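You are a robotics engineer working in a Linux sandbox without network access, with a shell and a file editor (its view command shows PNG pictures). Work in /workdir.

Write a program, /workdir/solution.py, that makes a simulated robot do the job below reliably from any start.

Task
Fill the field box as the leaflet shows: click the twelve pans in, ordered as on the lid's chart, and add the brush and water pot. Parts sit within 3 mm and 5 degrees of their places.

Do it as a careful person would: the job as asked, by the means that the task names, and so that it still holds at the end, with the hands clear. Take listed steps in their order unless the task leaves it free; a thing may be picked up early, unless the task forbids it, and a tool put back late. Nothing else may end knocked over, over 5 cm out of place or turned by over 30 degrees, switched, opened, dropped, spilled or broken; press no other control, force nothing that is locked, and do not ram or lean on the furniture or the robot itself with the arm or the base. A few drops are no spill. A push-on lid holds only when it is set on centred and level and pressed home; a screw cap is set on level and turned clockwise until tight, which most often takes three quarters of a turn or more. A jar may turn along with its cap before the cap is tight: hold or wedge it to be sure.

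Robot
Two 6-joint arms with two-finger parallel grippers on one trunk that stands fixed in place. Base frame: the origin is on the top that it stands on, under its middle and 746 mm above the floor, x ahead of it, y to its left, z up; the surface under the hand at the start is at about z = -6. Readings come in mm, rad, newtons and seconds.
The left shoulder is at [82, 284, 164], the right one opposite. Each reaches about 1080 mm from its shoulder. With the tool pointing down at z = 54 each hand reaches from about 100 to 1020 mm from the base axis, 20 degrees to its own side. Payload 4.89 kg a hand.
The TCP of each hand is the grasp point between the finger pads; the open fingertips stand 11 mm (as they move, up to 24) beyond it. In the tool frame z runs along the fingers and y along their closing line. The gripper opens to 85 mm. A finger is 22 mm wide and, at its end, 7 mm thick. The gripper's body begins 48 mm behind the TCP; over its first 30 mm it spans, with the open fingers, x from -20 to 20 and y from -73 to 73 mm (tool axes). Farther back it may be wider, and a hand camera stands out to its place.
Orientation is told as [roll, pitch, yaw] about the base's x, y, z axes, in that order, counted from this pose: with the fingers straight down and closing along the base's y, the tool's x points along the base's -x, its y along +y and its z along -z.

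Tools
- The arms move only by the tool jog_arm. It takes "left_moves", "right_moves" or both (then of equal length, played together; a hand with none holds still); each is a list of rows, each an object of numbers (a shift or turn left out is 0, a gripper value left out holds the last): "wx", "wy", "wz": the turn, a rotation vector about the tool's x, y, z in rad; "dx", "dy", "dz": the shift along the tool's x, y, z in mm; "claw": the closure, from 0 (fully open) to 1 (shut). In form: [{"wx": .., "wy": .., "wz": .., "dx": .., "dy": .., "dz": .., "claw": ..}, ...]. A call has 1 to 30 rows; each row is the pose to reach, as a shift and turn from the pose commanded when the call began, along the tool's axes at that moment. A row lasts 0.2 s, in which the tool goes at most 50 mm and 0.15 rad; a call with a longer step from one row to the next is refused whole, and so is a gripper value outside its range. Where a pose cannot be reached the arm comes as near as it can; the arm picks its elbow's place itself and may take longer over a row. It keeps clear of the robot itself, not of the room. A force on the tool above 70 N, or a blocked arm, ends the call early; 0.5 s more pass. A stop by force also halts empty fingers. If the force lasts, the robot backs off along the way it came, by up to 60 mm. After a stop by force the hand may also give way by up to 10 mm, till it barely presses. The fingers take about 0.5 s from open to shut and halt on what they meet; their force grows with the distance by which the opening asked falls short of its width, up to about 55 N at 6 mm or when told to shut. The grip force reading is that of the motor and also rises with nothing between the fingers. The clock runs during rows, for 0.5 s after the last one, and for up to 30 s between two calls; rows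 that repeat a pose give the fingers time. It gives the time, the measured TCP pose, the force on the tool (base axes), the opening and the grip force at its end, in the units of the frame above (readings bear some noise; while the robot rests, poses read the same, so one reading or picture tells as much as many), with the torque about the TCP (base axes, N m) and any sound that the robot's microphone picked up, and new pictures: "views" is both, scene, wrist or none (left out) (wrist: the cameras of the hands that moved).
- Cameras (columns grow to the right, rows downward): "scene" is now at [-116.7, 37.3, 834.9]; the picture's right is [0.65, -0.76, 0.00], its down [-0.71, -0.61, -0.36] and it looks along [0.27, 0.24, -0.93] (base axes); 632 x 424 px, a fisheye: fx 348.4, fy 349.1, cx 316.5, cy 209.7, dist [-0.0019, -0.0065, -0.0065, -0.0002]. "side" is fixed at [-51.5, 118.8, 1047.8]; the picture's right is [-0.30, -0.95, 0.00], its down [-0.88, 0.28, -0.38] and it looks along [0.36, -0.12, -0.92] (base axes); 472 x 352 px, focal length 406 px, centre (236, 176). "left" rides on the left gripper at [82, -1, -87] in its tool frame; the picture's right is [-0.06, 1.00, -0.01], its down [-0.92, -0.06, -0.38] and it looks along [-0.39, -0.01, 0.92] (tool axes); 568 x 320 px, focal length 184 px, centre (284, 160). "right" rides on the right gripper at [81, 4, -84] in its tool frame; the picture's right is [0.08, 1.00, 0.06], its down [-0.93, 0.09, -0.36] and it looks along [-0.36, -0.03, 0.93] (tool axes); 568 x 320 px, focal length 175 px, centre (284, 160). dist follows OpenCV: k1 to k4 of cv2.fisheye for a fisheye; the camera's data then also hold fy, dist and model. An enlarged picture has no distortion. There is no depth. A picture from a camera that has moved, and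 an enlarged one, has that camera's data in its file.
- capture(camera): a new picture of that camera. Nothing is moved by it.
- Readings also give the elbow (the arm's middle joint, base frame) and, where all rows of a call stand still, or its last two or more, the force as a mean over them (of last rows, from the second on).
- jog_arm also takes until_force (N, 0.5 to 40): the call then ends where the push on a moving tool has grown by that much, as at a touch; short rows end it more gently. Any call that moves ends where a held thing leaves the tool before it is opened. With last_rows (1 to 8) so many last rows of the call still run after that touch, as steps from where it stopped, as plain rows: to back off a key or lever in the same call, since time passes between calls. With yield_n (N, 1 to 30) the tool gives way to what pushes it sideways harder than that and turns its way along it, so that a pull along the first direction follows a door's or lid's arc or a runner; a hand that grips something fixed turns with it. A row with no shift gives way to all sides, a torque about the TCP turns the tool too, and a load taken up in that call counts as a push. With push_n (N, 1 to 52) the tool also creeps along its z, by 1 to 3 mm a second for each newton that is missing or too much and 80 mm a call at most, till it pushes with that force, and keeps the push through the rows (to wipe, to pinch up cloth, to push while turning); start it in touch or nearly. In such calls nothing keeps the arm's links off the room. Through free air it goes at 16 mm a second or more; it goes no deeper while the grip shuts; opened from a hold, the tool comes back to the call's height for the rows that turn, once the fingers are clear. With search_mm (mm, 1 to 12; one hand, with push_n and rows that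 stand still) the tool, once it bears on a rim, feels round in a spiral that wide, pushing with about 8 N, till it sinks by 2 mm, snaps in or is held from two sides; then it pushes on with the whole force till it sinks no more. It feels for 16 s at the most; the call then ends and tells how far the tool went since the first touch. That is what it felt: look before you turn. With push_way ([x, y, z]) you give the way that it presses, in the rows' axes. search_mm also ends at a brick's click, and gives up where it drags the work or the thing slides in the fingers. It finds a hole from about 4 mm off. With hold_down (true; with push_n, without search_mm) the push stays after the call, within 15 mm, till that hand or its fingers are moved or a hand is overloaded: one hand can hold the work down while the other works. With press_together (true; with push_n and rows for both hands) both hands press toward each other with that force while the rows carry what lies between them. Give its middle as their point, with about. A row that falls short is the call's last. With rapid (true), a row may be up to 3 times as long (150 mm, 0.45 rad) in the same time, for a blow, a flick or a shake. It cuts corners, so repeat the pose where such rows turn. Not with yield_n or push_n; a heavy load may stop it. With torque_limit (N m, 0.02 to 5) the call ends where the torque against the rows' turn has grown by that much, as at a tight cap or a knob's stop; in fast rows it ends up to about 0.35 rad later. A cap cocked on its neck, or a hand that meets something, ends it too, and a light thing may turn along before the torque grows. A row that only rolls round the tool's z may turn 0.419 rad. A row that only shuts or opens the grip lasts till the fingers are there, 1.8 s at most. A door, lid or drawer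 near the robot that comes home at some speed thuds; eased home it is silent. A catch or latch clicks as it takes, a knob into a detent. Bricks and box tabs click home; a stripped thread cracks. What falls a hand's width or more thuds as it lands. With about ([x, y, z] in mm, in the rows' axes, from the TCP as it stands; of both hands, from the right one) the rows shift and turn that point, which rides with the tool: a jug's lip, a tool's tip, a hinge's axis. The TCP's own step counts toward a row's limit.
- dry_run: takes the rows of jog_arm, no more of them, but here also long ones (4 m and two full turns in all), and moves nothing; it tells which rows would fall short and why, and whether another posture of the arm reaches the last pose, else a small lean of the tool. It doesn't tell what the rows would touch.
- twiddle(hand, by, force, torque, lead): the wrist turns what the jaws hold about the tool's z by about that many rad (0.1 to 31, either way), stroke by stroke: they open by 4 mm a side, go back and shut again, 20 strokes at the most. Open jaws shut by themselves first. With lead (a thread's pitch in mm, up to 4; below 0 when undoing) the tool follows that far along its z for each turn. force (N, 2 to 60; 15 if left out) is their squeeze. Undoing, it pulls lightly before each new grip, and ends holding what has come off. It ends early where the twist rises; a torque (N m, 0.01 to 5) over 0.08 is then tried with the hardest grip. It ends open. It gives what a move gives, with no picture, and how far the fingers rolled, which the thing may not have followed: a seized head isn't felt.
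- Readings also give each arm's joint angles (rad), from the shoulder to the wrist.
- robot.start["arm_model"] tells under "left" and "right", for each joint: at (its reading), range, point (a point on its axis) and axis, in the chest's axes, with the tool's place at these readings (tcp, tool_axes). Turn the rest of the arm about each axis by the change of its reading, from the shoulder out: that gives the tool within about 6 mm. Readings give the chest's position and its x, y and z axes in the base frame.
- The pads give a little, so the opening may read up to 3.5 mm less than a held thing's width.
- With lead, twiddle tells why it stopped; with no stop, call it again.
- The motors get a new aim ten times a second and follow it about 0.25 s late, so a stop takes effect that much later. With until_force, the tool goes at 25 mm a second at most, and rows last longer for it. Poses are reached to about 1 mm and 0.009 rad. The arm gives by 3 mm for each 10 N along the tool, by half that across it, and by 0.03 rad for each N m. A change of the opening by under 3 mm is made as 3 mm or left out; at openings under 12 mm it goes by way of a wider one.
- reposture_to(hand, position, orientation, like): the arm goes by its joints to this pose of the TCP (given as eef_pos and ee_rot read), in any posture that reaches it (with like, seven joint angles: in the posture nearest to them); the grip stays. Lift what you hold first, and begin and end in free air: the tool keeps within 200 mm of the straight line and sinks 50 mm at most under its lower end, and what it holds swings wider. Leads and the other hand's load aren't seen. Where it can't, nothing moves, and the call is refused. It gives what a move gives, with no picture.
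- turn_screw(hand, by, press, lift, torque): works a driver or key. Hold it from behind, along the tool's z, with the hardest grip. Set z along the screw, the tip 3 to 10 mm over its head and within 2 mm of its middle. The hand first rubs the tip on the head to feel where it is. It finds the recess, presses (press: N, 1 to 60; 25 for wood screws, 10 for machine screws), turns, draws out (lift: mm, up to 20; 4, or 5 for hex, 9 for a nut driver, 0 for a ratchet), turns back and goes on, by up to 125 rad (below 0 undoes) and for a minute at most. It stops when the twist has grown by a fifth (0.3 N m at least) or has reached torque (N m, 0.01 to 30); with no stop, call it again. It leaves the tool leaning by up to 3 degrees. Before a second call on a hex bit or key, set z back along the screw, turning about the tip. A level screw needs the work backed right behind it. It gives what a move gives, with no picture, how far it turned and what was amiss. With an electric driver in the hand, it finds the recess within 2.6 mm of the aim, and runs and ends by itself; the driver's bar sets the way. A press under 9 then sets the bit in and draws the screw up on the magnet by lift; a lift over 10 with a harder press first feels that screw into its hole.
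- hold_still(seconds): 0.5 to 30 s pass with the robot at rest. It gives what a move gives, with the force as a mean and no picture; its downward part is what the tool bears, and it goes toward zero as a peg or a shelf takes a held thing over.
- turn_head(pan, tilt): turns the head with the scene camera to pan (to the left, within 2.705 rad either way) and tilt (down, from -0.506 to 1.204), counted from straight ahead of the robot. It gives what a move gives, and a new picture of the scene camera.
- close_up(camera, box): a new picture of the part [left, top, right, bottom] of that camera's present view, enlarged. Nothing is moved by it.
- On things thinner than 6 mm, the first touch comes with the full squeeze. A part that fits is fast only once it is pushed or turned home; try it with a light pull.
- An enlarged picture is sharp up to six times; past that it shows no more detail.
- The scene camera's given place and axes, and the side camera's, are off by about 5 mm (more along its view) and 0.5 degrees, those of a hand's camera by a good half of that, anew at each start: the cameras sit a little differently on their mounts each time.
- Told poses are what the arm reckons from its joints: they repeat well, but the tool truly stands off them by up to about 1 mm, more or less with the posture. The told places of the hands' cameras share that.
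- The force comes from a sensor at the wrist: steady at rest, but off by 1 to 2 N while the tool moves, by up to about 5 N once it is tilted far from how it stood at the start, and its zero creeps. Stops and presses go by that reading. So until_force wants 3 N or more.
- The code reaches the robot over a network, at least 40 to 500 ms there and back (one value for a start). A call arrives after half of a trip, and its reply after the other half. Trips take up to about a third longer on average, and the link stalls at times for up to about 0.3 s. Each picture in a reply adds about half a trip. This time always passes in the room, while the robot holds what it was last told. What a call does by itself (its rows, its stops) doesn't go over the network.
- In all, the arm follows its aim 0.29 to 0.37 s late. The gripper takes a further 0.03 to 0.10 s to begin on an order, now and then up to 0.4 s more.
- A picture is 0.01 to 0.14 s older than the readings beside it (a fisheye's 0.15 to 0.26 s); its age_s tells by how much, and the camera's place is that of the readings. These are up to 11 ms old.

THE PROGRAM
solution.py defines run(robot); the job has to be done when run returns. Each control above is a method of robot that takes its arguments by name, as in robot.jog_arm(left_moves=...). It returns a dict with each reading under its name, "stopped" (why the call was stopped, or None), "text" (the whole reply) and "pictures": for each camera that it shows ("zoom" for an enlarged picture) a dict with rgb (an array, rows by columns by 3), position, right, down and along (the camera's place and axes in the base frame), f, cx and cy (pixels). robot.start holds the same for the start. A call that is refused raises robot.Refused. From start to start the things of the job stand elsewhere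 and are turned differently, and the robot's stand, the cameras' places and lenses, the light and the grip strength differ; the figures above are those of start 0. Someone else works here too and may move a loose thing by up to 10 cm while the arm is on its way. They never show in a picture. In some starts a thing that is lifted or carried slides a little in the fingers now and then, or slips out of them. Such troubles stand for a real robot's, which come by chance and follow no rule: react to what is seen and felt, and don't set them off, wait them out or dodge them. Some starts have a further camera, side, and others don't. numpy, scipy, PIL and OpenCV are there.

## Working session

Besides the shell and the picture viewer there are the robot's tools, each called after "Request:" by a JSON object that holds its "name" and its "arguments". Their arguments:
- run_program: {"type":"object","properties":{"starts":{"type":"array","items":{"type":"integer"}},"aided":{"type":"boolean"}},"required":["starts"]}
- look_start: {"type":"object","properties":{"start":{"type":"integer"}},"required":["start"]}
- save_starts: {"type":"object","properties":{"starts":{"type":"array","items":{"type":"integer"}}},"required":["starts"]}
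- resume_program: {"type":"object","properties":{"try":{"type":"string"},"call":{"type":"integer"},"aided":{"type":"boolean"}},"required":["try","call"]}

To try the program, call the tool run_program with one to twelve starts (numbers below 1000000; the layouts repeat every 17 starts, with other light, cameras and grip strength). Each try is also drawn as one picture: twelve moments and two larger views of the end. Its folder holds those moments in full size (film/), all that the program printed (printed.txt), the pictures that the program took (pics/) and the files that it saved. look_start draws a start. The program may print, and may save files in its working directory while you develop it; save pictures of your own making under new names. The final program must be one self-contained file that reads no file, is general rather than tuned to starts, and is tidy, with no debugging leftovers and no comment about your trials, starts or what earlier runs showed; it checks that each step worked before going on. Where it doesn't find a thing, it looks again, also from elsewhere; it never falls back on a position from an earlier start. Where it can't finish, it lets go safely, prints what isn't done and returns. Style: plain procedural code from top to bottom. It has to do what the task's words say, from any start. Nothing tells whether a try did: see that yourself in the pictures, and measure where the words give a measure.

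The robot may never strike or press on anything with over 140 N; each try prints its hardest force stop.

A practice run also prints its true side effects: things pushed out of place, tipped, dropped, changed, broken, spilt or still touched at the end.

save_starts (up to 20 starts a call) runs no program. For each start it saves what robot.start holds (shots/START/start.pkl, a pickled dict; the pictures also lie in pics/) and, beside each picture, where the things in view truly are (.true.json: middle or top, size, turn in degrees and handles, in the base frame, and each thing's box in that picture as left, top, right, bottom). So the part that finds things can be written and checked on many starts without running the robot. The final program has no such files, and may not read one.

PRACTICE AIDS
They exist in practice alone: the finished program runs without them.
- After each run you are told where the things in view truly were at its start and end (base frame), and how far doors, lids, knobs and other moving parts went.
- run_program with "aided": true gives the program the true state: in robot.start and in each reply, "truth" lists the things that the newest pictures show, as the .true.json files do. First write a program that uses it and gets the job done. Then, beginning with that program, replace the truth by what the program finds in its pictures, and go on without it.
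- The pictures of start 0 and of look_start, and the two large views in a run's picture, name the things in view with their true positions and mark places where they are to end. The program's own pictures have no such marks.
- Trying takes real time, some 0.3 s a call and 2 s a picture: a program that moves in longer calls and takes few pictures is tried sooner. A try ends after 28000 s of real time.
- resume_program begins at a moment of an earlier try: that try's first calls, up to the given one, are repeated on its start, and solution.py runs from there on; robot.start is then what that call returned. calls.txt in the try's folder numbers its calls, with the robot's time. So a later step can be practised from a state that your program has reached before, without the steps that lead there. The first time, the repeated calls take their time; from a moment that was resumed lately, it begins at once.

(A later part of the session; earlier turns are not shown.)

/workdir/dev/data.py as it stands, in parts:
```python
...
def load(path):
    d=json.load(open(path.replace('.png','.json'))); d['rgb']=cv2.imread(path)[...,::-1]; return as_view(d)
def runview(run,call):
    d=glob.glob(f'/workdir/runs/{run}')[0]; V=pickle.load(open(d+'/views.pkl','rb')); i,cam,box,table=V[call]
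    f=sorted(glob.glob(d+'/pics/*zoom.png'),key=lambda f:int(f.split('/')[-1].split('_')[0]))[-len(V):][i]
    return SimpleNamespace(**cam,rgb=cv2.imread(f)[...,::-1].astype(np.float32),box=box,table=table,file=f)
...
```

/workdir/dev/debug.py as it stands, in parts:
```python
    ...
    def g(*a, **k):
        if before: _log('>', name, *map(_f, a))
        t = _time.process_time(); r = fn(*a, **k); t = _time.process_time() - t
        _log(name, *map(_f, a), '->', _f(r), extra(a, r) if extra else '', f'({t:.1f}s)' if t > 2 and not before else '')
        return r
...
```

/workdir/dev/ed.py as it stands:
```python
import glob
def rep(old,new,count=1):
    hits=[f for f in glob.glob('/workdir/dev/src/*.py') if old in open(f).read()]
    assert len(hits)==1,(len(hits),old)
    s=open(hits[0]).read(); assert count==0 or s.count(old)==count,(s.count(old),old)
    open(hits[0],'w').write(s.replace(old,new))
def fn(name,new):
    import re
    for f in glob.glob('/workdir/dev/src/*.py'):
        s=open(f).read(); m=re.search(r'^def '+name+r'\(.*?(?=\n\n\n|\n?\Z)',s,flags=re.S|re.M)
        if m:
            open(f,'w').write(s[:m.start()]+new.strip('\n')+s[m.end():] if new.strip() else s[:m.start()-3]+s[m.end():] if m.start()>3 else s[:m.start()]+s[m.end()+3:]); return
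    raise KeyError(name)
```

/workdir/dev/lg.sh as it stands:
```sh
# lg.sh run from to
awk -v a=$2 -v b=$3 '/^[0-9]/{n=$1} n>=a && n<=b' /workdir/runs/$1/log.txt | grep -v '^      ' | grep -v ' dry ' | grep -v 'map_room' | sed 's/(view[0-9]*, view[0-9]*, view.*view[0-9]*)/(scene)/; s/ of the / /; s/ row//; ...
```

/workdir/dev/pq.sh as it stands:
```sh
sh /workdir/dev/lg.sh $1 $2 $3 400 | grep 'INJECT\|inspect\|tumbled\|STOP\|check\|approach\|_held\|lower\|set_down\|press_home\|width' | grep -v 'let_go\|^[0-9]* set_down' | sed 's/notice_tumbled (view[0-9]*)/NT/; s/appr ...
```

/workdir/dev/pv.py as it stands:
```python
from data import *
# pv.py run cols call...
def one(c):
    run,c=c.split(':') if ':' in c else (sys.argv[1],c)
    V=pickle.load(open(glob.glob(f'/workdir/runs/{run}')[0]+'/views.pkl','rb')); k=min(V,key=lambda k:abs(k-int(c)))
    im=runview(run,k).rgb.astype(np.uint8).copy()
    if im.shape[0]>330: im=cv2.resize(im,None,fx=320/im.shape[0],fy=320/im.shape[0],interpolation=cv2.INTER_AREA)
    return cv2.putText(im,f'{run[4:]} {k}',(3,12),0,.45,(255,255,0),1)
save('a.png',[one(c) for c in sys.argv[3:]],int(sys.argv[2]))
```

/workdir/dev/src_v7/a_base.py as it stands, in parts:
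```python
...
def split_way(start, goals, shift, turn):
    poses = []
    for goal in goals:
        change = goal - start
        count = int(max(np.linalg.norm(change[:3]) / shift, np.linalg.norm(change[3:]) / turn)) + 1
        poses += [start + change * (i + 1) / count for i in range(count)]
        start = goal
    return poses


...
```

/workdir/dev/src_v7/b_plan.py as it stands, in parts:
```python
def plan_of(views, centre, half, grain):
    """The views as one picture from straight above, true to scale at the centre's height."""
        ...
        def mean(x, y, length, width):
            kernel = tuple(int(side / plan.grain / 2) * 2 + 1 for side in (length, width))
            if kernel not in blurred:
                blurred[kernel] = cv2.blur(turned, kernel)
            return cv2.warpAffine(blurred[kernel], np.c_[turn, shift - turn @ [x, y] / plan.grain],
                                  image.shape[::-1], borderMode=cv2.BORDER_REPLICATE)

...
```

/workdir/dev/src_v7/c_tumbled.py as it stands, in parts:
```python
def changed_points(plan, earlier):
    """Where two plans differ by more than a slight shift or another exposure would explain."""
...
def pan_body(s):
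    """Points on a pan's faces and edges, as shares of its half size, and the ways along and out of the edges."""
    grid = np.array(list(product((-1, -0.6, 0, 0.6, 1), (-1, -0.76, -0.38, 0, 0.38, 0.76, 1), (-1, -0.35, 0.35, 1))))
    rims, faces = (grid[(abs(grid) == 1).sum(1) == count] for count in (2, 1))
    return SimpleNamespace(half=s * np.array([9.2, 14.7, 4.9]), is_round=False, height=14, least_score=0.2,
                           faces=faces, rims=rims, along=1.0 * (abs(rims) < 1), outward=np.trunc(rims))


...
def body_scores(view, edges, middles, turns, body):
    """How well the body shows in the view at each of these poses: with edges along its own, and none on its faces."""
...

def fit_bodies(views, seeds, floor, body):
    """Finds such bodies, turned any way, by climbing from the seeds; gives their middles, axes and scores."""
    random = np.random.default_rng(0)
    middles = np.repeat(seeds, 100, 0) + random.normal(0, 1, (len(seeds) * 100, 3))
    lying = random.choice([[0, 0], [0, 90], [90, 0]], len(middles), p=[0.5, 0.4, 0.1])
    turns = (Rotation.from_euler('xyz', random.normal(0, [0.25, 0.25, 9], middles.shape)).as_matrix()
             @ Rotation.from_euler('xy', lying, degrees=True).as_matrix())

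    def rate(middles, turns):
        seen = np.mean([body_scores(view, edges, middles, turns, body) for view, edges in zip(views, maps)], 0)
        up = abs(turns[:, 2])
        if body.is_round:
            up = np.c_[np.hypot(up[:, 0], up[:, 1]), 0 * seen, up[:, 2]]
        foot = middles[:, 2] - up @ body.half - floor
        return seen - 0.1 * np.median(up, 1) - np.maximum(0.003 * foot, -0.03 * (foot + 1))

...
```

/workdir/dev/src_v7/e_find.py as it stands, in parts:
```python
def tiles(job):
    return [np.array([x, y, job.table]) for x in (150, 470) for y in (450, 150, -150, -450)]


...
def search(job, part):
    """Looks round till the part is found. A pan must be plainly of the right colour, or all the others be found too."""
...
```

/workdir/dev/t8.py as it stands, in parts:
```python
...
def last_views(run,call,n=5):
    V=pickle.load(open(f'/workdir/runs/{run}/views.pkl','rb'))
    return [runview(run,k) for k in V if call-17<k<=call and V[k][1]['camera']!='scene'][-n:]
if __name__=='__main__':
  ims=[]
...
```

View /workdir/dev/a.png

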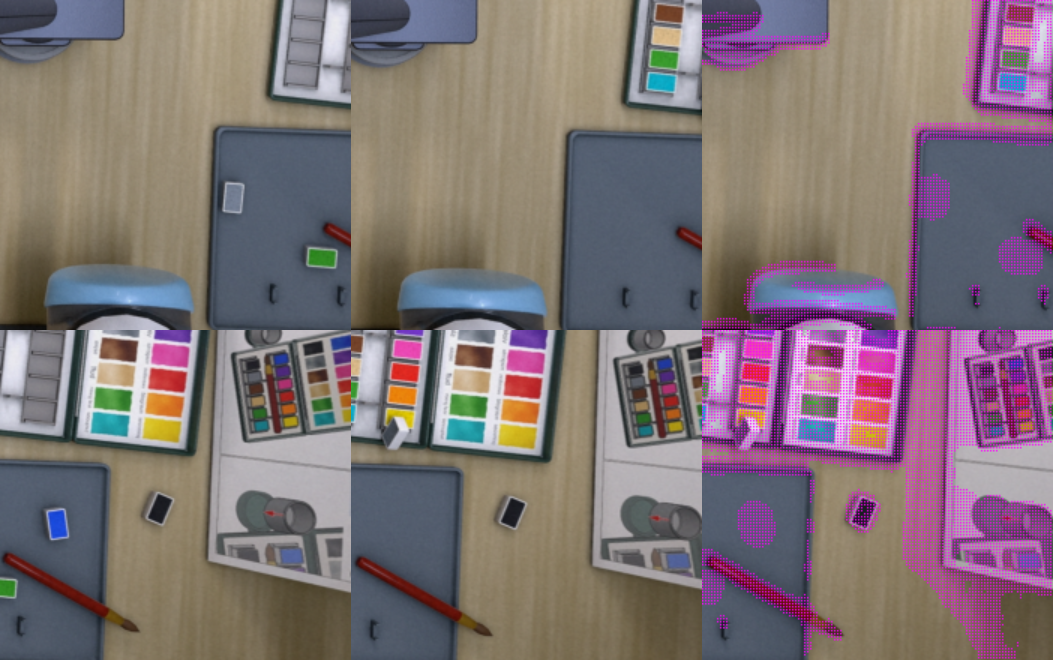

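```bash
cd /workdir; grep -h LEAFLET runs/045_start205/log.txt | head -4;  sh dev/pq.sh 045_start209 668 1000; sh dev/pq.sh 045_start209 2671 3000;  sh dev/pq.sh 045_start209 3915 4200
```

```text
2932 LEAFLET MOVED [615.0, 15.0, 129.0] [644.0, 15.0, 129.0]
3083 LEAFLET MOVED [644.0, 15.0, 129.0] [648.0, 17.0, 129.0]
3087 LEAFLET MOVED [648.0, 17.0, 129.0] [648.0, 16.0, 129.0]
3090 LEAFLET MOVED [648.0, 16.0, 129.0] [648.0, 17.0, 129.0]

668 check None [True_] 
732 inspect pan[261.4 516.4 2.8 0 0 2.497]#4:0.03/0.35 E[0.4 0.4 0.5] 0 tilt 0  a left w31 -0.64 l0.35 s0 sp 10 rise 0 False lower> 0.06 width 31.2 30.92 19.7
788 INJECT
799 inspect pan[354.5 -50.9 9.6 0 0 2.042]#10:0.02/0.27 E[0.5 0.1 0.2] -0 tilt 0  a right w31 -1.10 l0 s0 sp 10 rise 0 True lower> 0.66 width 30.7 30.92 19.1
810 measure_held -> True [3.5 -0.4 -18.6 -0.006 0.005 3.140]  lower> 4.27 lower> 1.78
843 press False 
862 inspect pan[279.9 101.9 8.6 0 0 1.654]#10:0.02/0.27 E[-0.1 -0.1 -0.7] 1 tilt 0  a left w31 -1.49 l0 s0 sp 10 rise 0 True lower> -0.21 width 31.2 30.92 18.8
872 measure_held -> True [-4.9 -0.5 -17.3 -0.003 0.003 -3.140]  lower> 4.21 lower> 1.62
903 press False 
922 inspect pan[280.4 100.9 8.1 0 0 1.656]#10:0.02/0.27 E[0.4 -0.1 -1.2] 1 tilt 0  a left w31 -1.49 l0 s0 sp 10 rise 0 True lower> -0.13 width 31.2 30.81 19.1
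932 measure_held -> True [-5.1 0.0 -16.5 -0 -0.004 3.140]  lower> 4.83 lower> 2.22
963 press False 
982 inspect pan[280.8 100.8 7.9 0 0 1.658]#10:0.02/0.27 E[0.8 -0.2 -1.5] 1 tilt 0  a left w31 -1.48 l0 s0 sp 10 rise 0 True lower> 0.03 width 31.2 30.81 18.0
992 measure_held -> True [-4.9 -0.3 -16.8 0.001 0.002 3.141]  lower> 4.30


2671 check None [True_] 
2679 inspect pan[447.3 -89.9 2.4 0 0 0.152]#9:0.07/0.26 E[1.3 0.1 0.0] -0 tilt 0  a right w31 0.15 l0 s0 sp 10 rise 0 True lower> -0.17
2705 inspect None  a right w31 0.18 l0 s0 sp 10 rise 0 True
2713 inspect pan[479.4 -51.9 3.8 0 0 0.177]#9:0.05/0.26 E[0.4 0.1 1.5] 0 tilt 0  a right w31 0.18 l0 s0 sp 10 rise 0 True lower> 0.17 width 30.7 30.92 20.1
2727 INJECT
2826 inspect pan[284.3 100.0 8.2 0 0 1.673]#10:0.01/0.26 E[0.3 0.0 -1.2] 1 tilt 0  a left w31 -1.47 l0 s0 sp 10 rise 0 True lower> 0.02 width 31.2 30.92 19.7
2836 measure_held -> True [-1.3 -0.1 -17.1 -0.002 -0.009 -3.141]  lower> 6.03 lower> 1.92
2866 press False 
2975 inspect None 
2985 NT [('viole', [340.0, 97.0, 7.0], 161), ('buff ', [37.0, 132.0, 2.0], 90)]


3915 check None [True_] 
3967 inspect pan[98.0 239.7 1.4 0 0 2.051]#11:0.03/0.36 E[1.0 -0.3 -0.9] 0 tilt 0  a left w31 -1.09 l0.35 s0 sp 10 rise 0 False lower> 0.34 width 31.2 30.81 19.4
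4025 INJECT
4035 NT [('viole', [343.0, 97.0, 2.0], 180), ('lamp ', [192.0, 146.0, 16.0], 116)]
4053 inspect None 
4064 NT [('viole', [343.0, 97.0, 2.0], 180), ('lamp ', [192.0, 146.0, 16.0], 116)]
4082 inspect None 
4092 NT [('viole', [343.0, 97.0, 2.0], 180), ('lamp ', [192.0, 146.0, 16.0], 116)]
4110 inspect None 
4120 NT [('viole', [343.0, 97.0, 2.0], 180), ('lamp ', [192.0, 146.0, 16.0], 116)]
4138 inspect None 
4148 NT [('viole', [343.0, 97.0, 2.0], 180), ('lamp ', [192.0, 146.0, 16.0], 116)]
4166 inspect None 
```

```bash
cd /workdir; cat > dev/t.py <<'E'
import re,glob,collections
S=[(r,c) for r in (0,1) for c in (0,1,3,2,4,5)]
N='primrose,marigold,vermilion,magenta,violet,cobalt,turquoise,leaf green,buff paint,sepia ,slate ,lamp black'.split(',')
names=[N[r*6+c][:6] for r,c in S]
import numpy as np
st=collections.defaultdict(list)
for f in glob.glob('/workdir/runs/0[34]*/log.txt'):
    cam=None
    for l in open(f):
        if 'follow_box  (scene' in l or 'map_room' in l: cam='head'
        if ' approach' in l: cam='hand'
        m=re.search(r'pan\[([^]]*)\]#(\d+):([\d.]+)/([\d.]+) ERR (.{6}) \[([^]]*)\] (\S+) tilt (\d+)',l)
        if not m: continue
        if l.startswith('      '): k='notice '+str(cam)
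        elif ' inspect' in l and '-> pan' in l: k='inspect'; m=re.search(r'-> pan\[([^]]*)\]#(\d+):([\d.]+)/([\d.]+) ERR (.{6}) \[([^]]*)\] (\S+) tilt (\d+)',l)
        else: continue
        if not m: continue
        e=np.array(m[6].split(),float); real=np.hypot(*e[:2])<10 and int(m[8])<50
        st[k,real,real and names[int(m[2])]==m[5]].append((float(m[3]),float(m[4]),names[int(m[2])],m[5],f.split('/')[-2][:12],m[1][:18]))
for k,v in sorted(st.items()):
    a=np.array([x[:2] for x in v]); print(k,len(v),np.percentile(a[:,0],[5,50,95,99,100]),np.percentile(a[:,1]-a[:,0],[0,1,50,100]).round(2))
    if k[1] and not k[2]: print(sorted(set(x[:5] for x in v))[:12])
    if not k[1]: print(collections.Counter((x[2],x[4]) for x in v).most_common(8))
E
python3 dev/t.py; sh dev/lg.sh 045_start209 668 732 140 | grep -v 'fit' | grep -n 'notice\|#10' | head; awk '$1+0>0{c=$1} c>=668&&c<=790&&/^      pan/' runs/045_start209/log.txt | grep -v 'ERR ...... \[-\?[0-9]\.[0-9] -\?[0-9]\.' | cut -c1-120 | head
```

```text
('inspect', True, True) 619 [0.01   0.05   0.11   0.1382 0.22  ] [0.03 0.08 0.22 0.42]
('notice hand', np.False_, np.False_) 2 [0.037  0.1    0.163  0.1686 0.17  ] [0.03 0.03 0.12 0.2 ]
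[(('slate ', '045_start209'), 1), (('primro', '045_start218'), 1)]
('notice hand', True, False) 1 [0.1 0.1 0.1 0.1 0.1] [0.33 0.33 0.33 0.33]
[(0.1, 0.43, 'buff p', 'primro', '045_start205')]
('notice hand', True, True) 728 [0.01 0.05 0.11 0.15 0.24] [0.03 0.08 0.23 0.42]
('notice head', np.False_, np.False_) 55 [0.03  0.14  0.203 0.21  0.21 ] [0.   0.   0.13 0.29]
[(('lamp b', '045_start214'), 16), (('slate ', '045_start214'), 15), (('slate ', '039_start108'), 3), (('sepia ', '039_start104'), 3), (('slate ', '045_start205'), 3), (('slate ', '045_start218'), 3), (('vermil', '045_start214'), 3), (('turquo', '045_start205'), 2)]
('notice head', True, False) 103 [0.03  0.08  0.337 0.34  0.34 ] [0.01 0.01 0.16 0.45]
[(0.01, 0.41, 'lamp b', 'slate ', '045_start214'), (0.02, 0.36, 'turquo', 'cobalt', '040_start103'), (0.02, 0.39, 'primro', 'lamp b', '040_start103'), (0.03, 0.22, 'vermil', 'sepia ', '040_start103'), (0.03, 0.23, 'slate ', 'marigo', '040_start103'), (0.03, 0.32, 'leaf g', 'violet', '040_start103'), (0.03, 0.36, 'turquo', 'cobalt', '040_start103'), (0.03, 0.41, 'primro', 'lamp b', '040_start103'), (0.04, 0.19, 'vermil', 'sepia ', '040_start103'), (0.04, 0.22, 'vermil', 'sepia ', '040_start103'), (0.04, 0.24, 'slate ', 'marigo', '040_start103'), (0.04, 0.34, 'leaf g', 'violet', '040_start103')]
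('notice head', True, True) 2093 [0.01 0.04 0.11 0.22 0.26] [0.02 0.12 0.27 0.4 ]
5:732 notice (view732) 1 
```

```bash
cd /workdir; awk '$1+0>0{c=$1} c<=800&&/^      pan/&&/#10/{print c,$0}' runs/045_start209/log.txt | cut -c1-130; grep '^799 ' runs/045_start209/log.txt | grep 'inspect' | cut -c1-130; cat >> dev/t.py <<'E'
print([x for x in sorted(set(x[:5] for x in st['notice head',True,False])) if x[4][:3] not in('040','041','042','043','044') and x[4]!='045_start214'])
E
python3 dev/t.py | tail -1;  sh dev/pq.sh 045_start218 199 520;  sh dev/pq.sh 045_start218 2304 2600; sh dev/pq.sh 045_start218 3409 3600
```

```text
62       pan[356.8 -48.0 6.1 0.000 0.000 2.051]#10:0.03/0.30 ERR slate  [2.8 3.0 -3.2] 1 tilt 0 
70       pan[356.8 -48.0 6.1 0.000 0.000 2.051]#10:0.03/0.30 ERR slate  [2.8 3.0 -3.2] 1 tilt 0 
77       pan[354.4 -52.3 0.7 0.000 0.000 2.059]#10:0.07/0.29 ERR slate  [0.4 -1.3 -8.6] 1 tilt 0
84       pan[354.7 -50.9 10.1 0.000 0.000 2.045]#10:0.01/0.28 ERR slate  [0.7 0.1 0.8] 0 tilt 0
96       pan[356.0 -50.5 7.3 0.000 0.000 2.055]#10:0.08/0.29 ERR slate  [2.0 0.5 -2.0] 1 tilt 0
101       pan[355.1 -51.1 7.1 0.000 0.000 2.042]#10:0.05/0.29 ERR slate  [1.1 -0.1 -2.2] 0 tilt 0 
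131       pan[356.8 -48.0 6.1 0.000 0.000 2.051]#10:0.03/0.30 ERR slate  [2.8 3.0 -3.3] 1 tilt 0 
265       pan[354.8 -50.7 9.5 0.000 0.000 2.046]#10:0.01/0.29 ERR slate  [0.8 0.3 0.1] 0 tilt 0
295       pan[356.8 -48.0 6.1 0.000 0.000 2.051]#10:0.03/0.30 ERR slate  [2.8 3.0 -3.2] 1 tilt 0 
334       pan[354.8 -50.8 9.7 0.000 0.000 2.045]#10:0.03/0.30 ERR slate  [0.8 0.2 0.4] 0 tilt 0
419       pan[208.9 71.9 6.2 0.000 0.000 0.077]#10:0.02/0.29 ERR magent [-21.1 -1.1 -5.1] 88 tilt 8 
419       pan[356.8 -48.0 6.1 0.000 0.000 2.051]#10:0.03/0.30 ERR slate  [2.8 3.0 -3.2] 1 tilt 0 
450       pan[208.9 71.9 6.2 0.000 0.000 0.077]#10:0.02/0.29 ERR magent [-21.1 -1.1 -5.1] 88 tilt 8 
450       pan[356.8 -48.0 6.1 0.000 0.000 2.051]#10:0.03/0.30 ERR slate  [2.8 3.0 -3.2] 1 tilt 0 
543       pan[356.8 -48.0 6.1 0.000 0.000 2.051]#10:0.03/0.30 ERR slate  [2.8 3.0 -3.2] 1 tilt 0 
799       pan[354.3 -50.3 10.8 0.000 0.000 2.044]#10:0.02/0.27 ERR slate  [0.3 0.7 1.5] 0 tilt 0
799 inspect  right pan[356.8 -48.0 6.1 0.000 0.000 2.051]#10:0.03/0.30 ERR slate  [2.8 3.0 -3.2] 1 tilt 0 -> pan[354.5 -50.9 9.6 0
[(0.15, 0.18, 'lamp b', 'sepia ', '037_start102'), (0.15, 0.19, 'lamp b', 'sepia ', '037_start102'), (0.16, 0.36, 'buff p', 'marigo', '045_start209'), (0.19, 0.36, 'buff p', 'marigo', '045_start209'), (0.22, 0.3, 'buff p', 'primro', '045_start209')]

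199 check None [True_] 
209 inspect pan[361.0 128.3 13.5 0 0 1.627]#1:0.06/0.27 E[0.0 -0.7 -0.9] 0 tilt 0  a left w32 -1.51 l0 s0 sp 10 rise 0 True lower> -0.14 width 31.7 31.56 26.2
223 INJECT
233 NT [('marig', [297.0, -71.0, 18.0], 90)]
251 inspect None 
261 NT [('marig', [297.0, -71.0, 18.0], 90)]
279 inspect None 
289 NT [('marig', [297.0, -71.0, 18.0], 90)]
307 inspect None  a right w32 -1.57 l0.35 s0 sp 10 rise 4 False
324 inspect None 
335 NT [('marig', [297.0, -71.0, 18.0], 90)]
353 inspect None 
408 NT [('marig', [297.0, -71.0, 18.0], 90)]
426 inspect None 
481 NT [('marig', [297.0, -71.0, 18.0], 90)]
499 inspect None 


2304 check None [True_] 
2322 inspect pan[478.3 -283.0 8.8 0 0 0.611]#9:0.08/0.26 E[0.3 -0.0 1.3] 0 tilt 0  a right w32 0.61 l0 s0 sp 10 rise 0 True lower> 0.48 width 31.7 31.56 25.2
2334 INJECT
2345 NT [('marig', [268.0, -59.0, 13.0], 90), ('buff ', [345.0, -35.0, 15.0], 29)]
2363 inspect pan[345.1 -31.1 22.1 -0.218 0.459 1.109]#9:0.15/0.30 E[0.1 1.3 2.3] -0 tilt 29  a right w32 1.00 l0.35 s-5 sp 10 rise 0 False lower> -0.30 width 31.7 31.56 26.5
2369 > set_down pan 3 front lower> 9.16
2382 inspect pan[180.6 -140.0 8.4 0 0 1.572]#9:0.10/0.26 E[-0.4 0.0 1.0] 0 tilt 0  a right w32 1.57 l0 s0 sp 10 rise 0 True lower> -0.24 width 31.7 31.56 26.5
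2392 measure_held -> True [-0.8 0.2 -17.1 -0.001 -0.003 -0.002]  lower> 25.10
2402 press False 
2407 measure_held -> True [-0.9 -0.1 -17.1 0.001 -0.003 -0.002]  lower> 24.94
2417 press False 
2418 > set_down pan 3 front lower> 7.38
2431 inspect pan[180.1 -98.1 8.1 0 0 1.570]#9:0.10/0.27 E[0.1 0.9 0.6] -0 tilt 0  a right w32 1.57 l0 s0 sp 10 rise 0 True lower> 0.33 width 31.7 31.56 26.4
2441 measure_held -> True [-0.3 0.1 -16.1 -0.002 -0.004 -0.003]  lower> 24.82
2451 press False 
2456 measure_held -> True [-0.6 0.2 -15.8 -0.004 -0 -0.003]  lower> 24.99
2466 press False 
2467 > set_down pan 3 front lower> 7.64
2480 inspect pan[180.9 -58.6 7.9 0 0 1.569]#9:0.11/0.27 E[-0.1 0.4 0.4] -0 tilt 0  a right w32 1.57 l0 s0 sp 10 rise 0 True lower> 0.50 width 31.7 31.56 24.9
2490 measure_held -> True [-1.6 -0.1 -17.2 0 0.002 -0.001]  lower> 24.80
2501 press False 
2506 measure_held -> True [-1.3 0.3 -16.7 0.003 -0.002 0]  lower> 25.09
2516 press False 
2517 > set_down pan 3 front lower> 7.74
2530 inspect pan[180.3 -19.2 8.2 0 0 1.567]#9:0.11/0.27 E[-0.7 0.8 0.8] -0 tilt 0  a right w32 1.57 l0 s0 sp 10 rise 0 True lower> -0.04 width 31.7 31.56 26.9
2540 measure_held -> True [-1.1 0.3 -17.4 0.006 -0.003 0.001]  lower> 24.67
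2550 press False 
2555 measure_held -> True [-1.1 -0.0 -17.0 0.006 0.001 -0.001]  lower> 25.07
2565 press False 
2566 > set_down pan 3 front lower> 7.41
2579 inspect pan[180.4 20.0 9.7 0 0 1.569]#9:0.12/0.27 E[-0.6 0.0 2.2] -0 tilt 0  a right w32 1.57 l0 s0 sp 10 rise 0 True lower> 0.28 width 31.7 31.56 24.8
2589 measure_held -> True [0.1 0.3 -18.7 -0 -0.003 -0.001]  lower> 25.06
2599 press False 


3420 inspect pan[322.2 -291.3 14.7 0 0 1.152]#10:0.01/0.26 E[0.2 -0.3 1.2] 0 tilt 0  a right w31 1.15 l0 s0 sp 10 rise 0 True lower> -0.94 width 31.7 31.42 27.2
3431 INJECT
3440 inspect pan[181.8 27.1 8.1 0 0 1.585]#9:0.10/0.25 E[-0.2 0.1 0.7] -0 tilt 0 
3450 NT [('marig', [270.0, -61.0, 13.0], 90), ('slate', [442.0, -97.0, 12.0], 90)]
3458 inspect pan[181.5 27.2 8.0 0 0 1.580]#9:0.07/0.23 E[-0.5 0.2 0.5] -0 tilt 0 
3468 NT [('marig', [270.0, -61.0, 13.0], 90), ('slate', [442.0, -97.0, 12.0], 90)]
3476 inspect pan[181.4 27.5 8.1 0 0 1.582]#9:0.06/0.23 E[-0.6 0.5 0.7] -0 tilt 0 
3486 NT [('marig', [270.0, -61.0, 13.0], 90), ('slate', [442.0, -97.0, 12.0], 90)]
3494 inspect pan[181.4 26.5 6.8 0 0 1.577]#9:0.06/0.22 E[-0.6 -0.5 -0.6] -1 tilt 0 
3504 NT [('marig', [270.0, -61.0, 13.0], 90), ('slate', [442.0, -97.0, 12.0], 90)]
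3512 inspect pan[181.4 27.1 7.6 0 0 1.577]#9:0.06/0.23 E[-0.6 0.1 0.2] -1 tilt 0 
3522 NT [('marig', [270.0, -61.0, 13.0], 90), ('slate', [442.0, -97.0, 12.0], 90)]
3530 inspect pan[181.5 26.8 8.0 0 0 1.583]#9:0.08/0.25 E[-0.5 -0.2 0.6] -0 tilt 0 
3540 NT [('marig', [270.0, -61.0, 13.0], 90), ('slate', [442.0, -97.0, 12.0], 90)]
3548 inspect pan[181.7 27.1 7.7 0 0 1.584]#9:0.07/0.24 E[-0.3 0.1 0.3] -0 tilt 0 
3558 NT [('marig', [270.0, -61.0, 13.0], 90), ('slate', [442.0, -97.0, 12.0], 90)]
3566 inspect pan[181.4 27.1 7.9 0 0 1.576]#9:0.11/0.26 E[-0.6 0.1 0.5] -1 tilt 0 
3576 NT [('marig', [270.0, -61.0, 13.0], 90), ('slate', [442.0, -97.0, 12.0], 90)]
3584 inspect pan[181.5 26.5 7.0 0 0 1.579]#9:0.06/0.23 E[-0.5 -0.5 -0.4] -1 tilt 0 
3594 NT [('marig', [270.0, -61.0, 13.0], 90), ('slate', [442.0, -97.0, 12.0], 90)]
```

```bash
cd /workdir; sh dev/lg.sh 045_start218 224 280 150 | grep 'blocks\|notice_t'; sh dev/lg.sh 045_start209 4026 4065 150 | grep 'blocks\|notice_t'; cd dev; python3 pv.py 045_start218 3 241 251 226 231 045_start209:4028 045_start209:4053
```

```text
233 blocks (view228) 200 (flank[294.2 -41.5 23.8 -0.212 0.214 -0.158] ERR marigo [-5.2 27.7 -3.7] -176 tilt 90, 0.41)
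233 blocks (view231) 2633 (back[555.5 92.8 14.6 -0.044 0.047 -0.022] ERR lamp b [82.2 -33.4 7.2] -68 tilt 0, 0.42)
233 blocks (view232) 3749 (back[558.1 -105.2 15.1 -0.267 -0.155 -0.163] ERR buff p [80.7 176.2 7.9] -44 tilt 0, 0.46)
233 blocks (view233) 309 (end[645.6 -294.4 28.3 0.026 0.144 1.335] ERR buff p [166.6 -13.5 10.6] 41 tilt 0, 0.37)
233 notice_tumbled (view226) (flank[294.2 -41.5 23.8 -0.212 0.214 -0.158] ERR marigo [-5.2 27.7 -3.7] -176 tilt 90) (13s) TRUE [('marig', [297.0, -71.
261 blocks (view255) 39 (flank[318.5 10.6 25.1 -0.472 0.212 1.465] ERR primro [-6.2 17.3 7.4] -6 tilt 0, 0.36)
261 blocks (view256) 199 (flank[294.1 -38.6 23.5 0.079 0.195 0.055] ERR marigo [-4.9 33.1 -4.2] -164 tilt 90, 0.43)
261 blocks (view259) 2634 (back[556.4 13.7 14.5 0.203 -0.164 0.117] ERR lamp b [84.1 -111.1 7.2] -60 tilt 0, 0.41)
261 blocks (view260) 3746 (back[291.9 -42.4 12.6 -0.253 -0.245 -0.057] ERR marigo [-3.9 27.1 -10.5] -170 tilt 90, 0.44)
261 blocks (view261) 309 (flank[628.3 -291.9 17.8 -0.140 0.156 1.328] ERR buff p [151.3 -10.7 6.0] 41 tilt 0, 0.37)
261 notice_tumbled (view254) (flank[325.8 10.8 20.5 -0.402 0.235 1.484] ERR primro [0.5 17.4 2.6] -5 tilt 0) (12s) TRUE [('marig', [297.0, -71.0, 18.0
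4035 blocks (view4029) 1240 (back[279.3 102.6 11.3 0.210 -0.231 -1.533] ERR magent [-0.6 -23.6 2.2] -3 tilt 0, 0.46)
4035 blocks (view4033) 146 (end[298.9 78.3 22.8 0.094 0.176 0.147] ERR cobalt [10.1 2.4 3.7] 93 tilt 0, 0.31)
4035 blocks (view4034) 332 (flank[426.7 -101.6 18.5 -0.145 -0.288 0.075] ERR buff p [69.5 76.2 5.3] -86 tilt 0, 0.31)
4035 notice_tumbled (view4028) (back[279.3 102.6 11.3 0.210 -0.231 -1.533] ERR magent [-0.6 -23.6 2.2] -3 tilt 0) (7s) TRUE [('viole', [343.0, 97.0, 2
4064 blocks (view4058) 1244 (back[279.1 102.5 12.1 0.176 -0.205 -1.521] ERR magent [-0.9 -23.6 3.0] -2 tilt 0, 0.46)
4064 blocks (view4062) 147 (back[293.4 79.4 6.0 0.135 -0.135 -1.493] ERR cobalt [8.2 1.8 -3.3] -1 tilt 0, 0.34)
4064 blocks (view4063) 332 (back[357.3 -172.5 13.2 0.230 0.167 -1.484] ERR buff p [-1.6 7.5 4.1] -175 tilt 0, 0.44)
4064 notice_tumbled (view4057) (flank[187.5 169.1 16.7 0.102 -0.086 0.100] ERR lamp b [-3.8 24.2 -9.0] -137 tilt 116) (7s) TRUE [('viole', [343.0, 97.
```

View /workdir/dev/a.png

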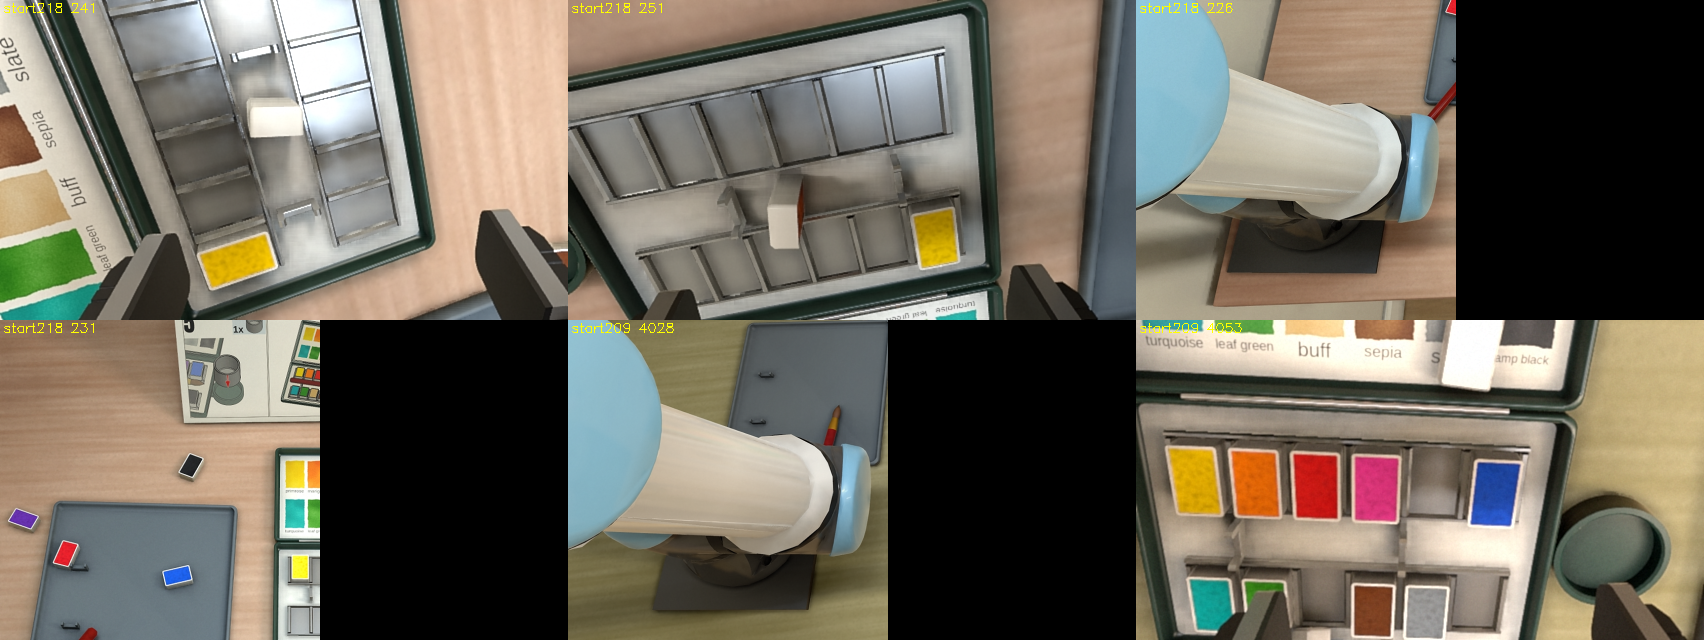

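```bash
cd /workdir/dev; nproc; python3 - <<'E'
from ed import *
rep("np.linalg.norm(change[3:]) / turn","abs(change[3:]).sum() / turn")
rep('''def fit_bodies(views, seeds, floor, body):
    """Finds such bodies, turned any way, by climbing from the seeds; gives their middles, axes and scores."""''','''def fit_bodies(views, weights, seeds, floor, body):
    """Finds such bodies, turned any way, by climbing from the seeds; gives their middles, axes and scores."""''')
rep("seen = np.mean([body_scores(view, edges, middles, turns, body) for view, edges in zip(views, maps)], 0)","seen = np.dot(weights, [body_scores(view, edges, middles, turns, body) for view, edges in zip(views, maps)])")
E
cat > t.py <<'E'
from data import *
from multiprocessing import Pool
cv2.setNumThreads(1)
def cases(runs):
  for f in sorted(glob.glob(f'/workdir/runs/{runs}/log.txt')):
    run=f.split('/')[-2]; V=pickle.load(open(f'/workdir/runs/{run}/views.pkl','rb'))
    H=[k for k in V if V[k][1]['camera']=='scene']; G=[H[i:i+8] for i in range(0,len(H),8)][2:]; inj=None
    for l in open(f):
        if ' INJECT' in l: inj=int(l.split()[0])
        if inj and ' notice_tumbled' in l:
            c=int(l.split()[0]); T=eval(l.split('TRUE')[1]); then=[g for g in G if g[0]<inj]
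            if T and then and not (run=='045_start214' and c>1650): yield run,[g for g in G if g[0]<=c][-1],then[-1],T
            inj=None
def one(case):
    run,now,then,T=case; out=[]
    for w in (0,0.5,1):
        found=[]
        for i in range(8):
            a,b=runview(run,now[i]),runview(run,then[i]); tile=tiles(a)[i]
            seeds=changed_points(*[plan_of([o],tile+[0,0,14],(175,165),1.5) for o in (a,b)])
            seeds=seeds[np.linalg.norm(seeds[:,:2]-a.box[:2],axis=1)<215]
            if len(seeds):
                m,t,sc=fit_bodies([a,b],[1,-w],seeds,a.table,pan_body(a.box[4]))
                found+=[(s,p) for p,s in zip(m,sc) if cdist([p[:2]],seeds[:,:2]).min()<5]
        d=lambda p:min(np.hypot(*(p-t[1])[:2]) for t in T)
        out.append([max([s for s,p in found if d(p)<13],default=0),max([s for s,p in found if d(p)>=13],default=0)])
    return np.array(out)
if __name__=='__main__':
    C=list(cases(sys.argv[1])); R=np.array(Pool(4).map(one,C))
    for c,r in zip(C,R): print(c[0][-3:],c[1][0],c[3][-1][2],r.ravel())
    print((R[...,0]>R[...,1]).mean(0),np.median(R[...,0]-R[...,1],0))
E
OMP_NUM_THREADS=1 timeout 570 python3 t.py '045*'
```

```text
2
205 644 12 [0.39 0.42 0.57 0.43 0.79 0.68]
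205 732 77 [0.58 0.43 0.7  0.51 0.83 0.73]
205 948 164 [0.48 0.42 0.53 0.62 0.68 0.96]
205 1087 90 [0.4  0.45 0.38 0.5  0.42 0.76]
205 1425 90 [0.35 0.38 0.46 0.41 0.62 0.75]
205 1706 91 [0.22 0.41 0.61 0.45 0.97 0.79]
205 3194 90 [0.3  0.29 0.46 0.34 0.51 0.69]
209 124 159 [0.58 0.29 0.69 0.3  0.82 0.52]
209 288 29 [0.43 0.38 0.57 0.42 0.88 0.8 ]
209 536 173 [0.53 0.46 0.46 0.46 0.48 0.73]
209 2307 169 [0.62 0.4  0.65 0.43 0.78 0.78]
209 2528 39 [0.35 0.47 0.57 0.4  0.71 0.64]
209 2978 90 [0.48 0.48 0.47 0.45 0.52 0.73]
209 4028 116 [0.24 0.42 0.35 0.44 0.69 0.79]
214 228 69 [0.   0.52 0.   0.53 0.   0.78]
214 378 86 [0.2  0.56 0.31 0.57 0.56 0.92]
214 535 175 [0.54 0.41 0.58 0.43 0.71 0.73]
214 758 15 [0.37 0.48 0.49 0.52 0.64 0.74]
214 906 172 [0.59 0.48 0.67 0.56 0.79 0.85]
214 1199 180 [0.56 0.54 0.57 0.49 0.56 0.75]
214 1453 54 [0.44 0.35 0.42 0.3  0.77 0.64]
218 226 90 [0.27 0.44 0.42 0.37 0.66 0.73]
218 1139 36 [0.43 0.43 0.59 0.45 0.82 0.71]
218 1785 72 [0.   0.62 0.   0.65 0.   0.79]
218 2096 28 [0.48 0.48 0.53 0.52 0.67 0.77]
218 2338 29 [0.44 0.23 0.58 0.25 0.73 0.57]
218 3443 90 [0.29 0.48 0.5  0.52 0.72 0.72]
218 3949 180 [0. 0. 0. 0. 0. 0.]
[0.46 0.68 0.32] [-0.    0.06 -0.06]
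```

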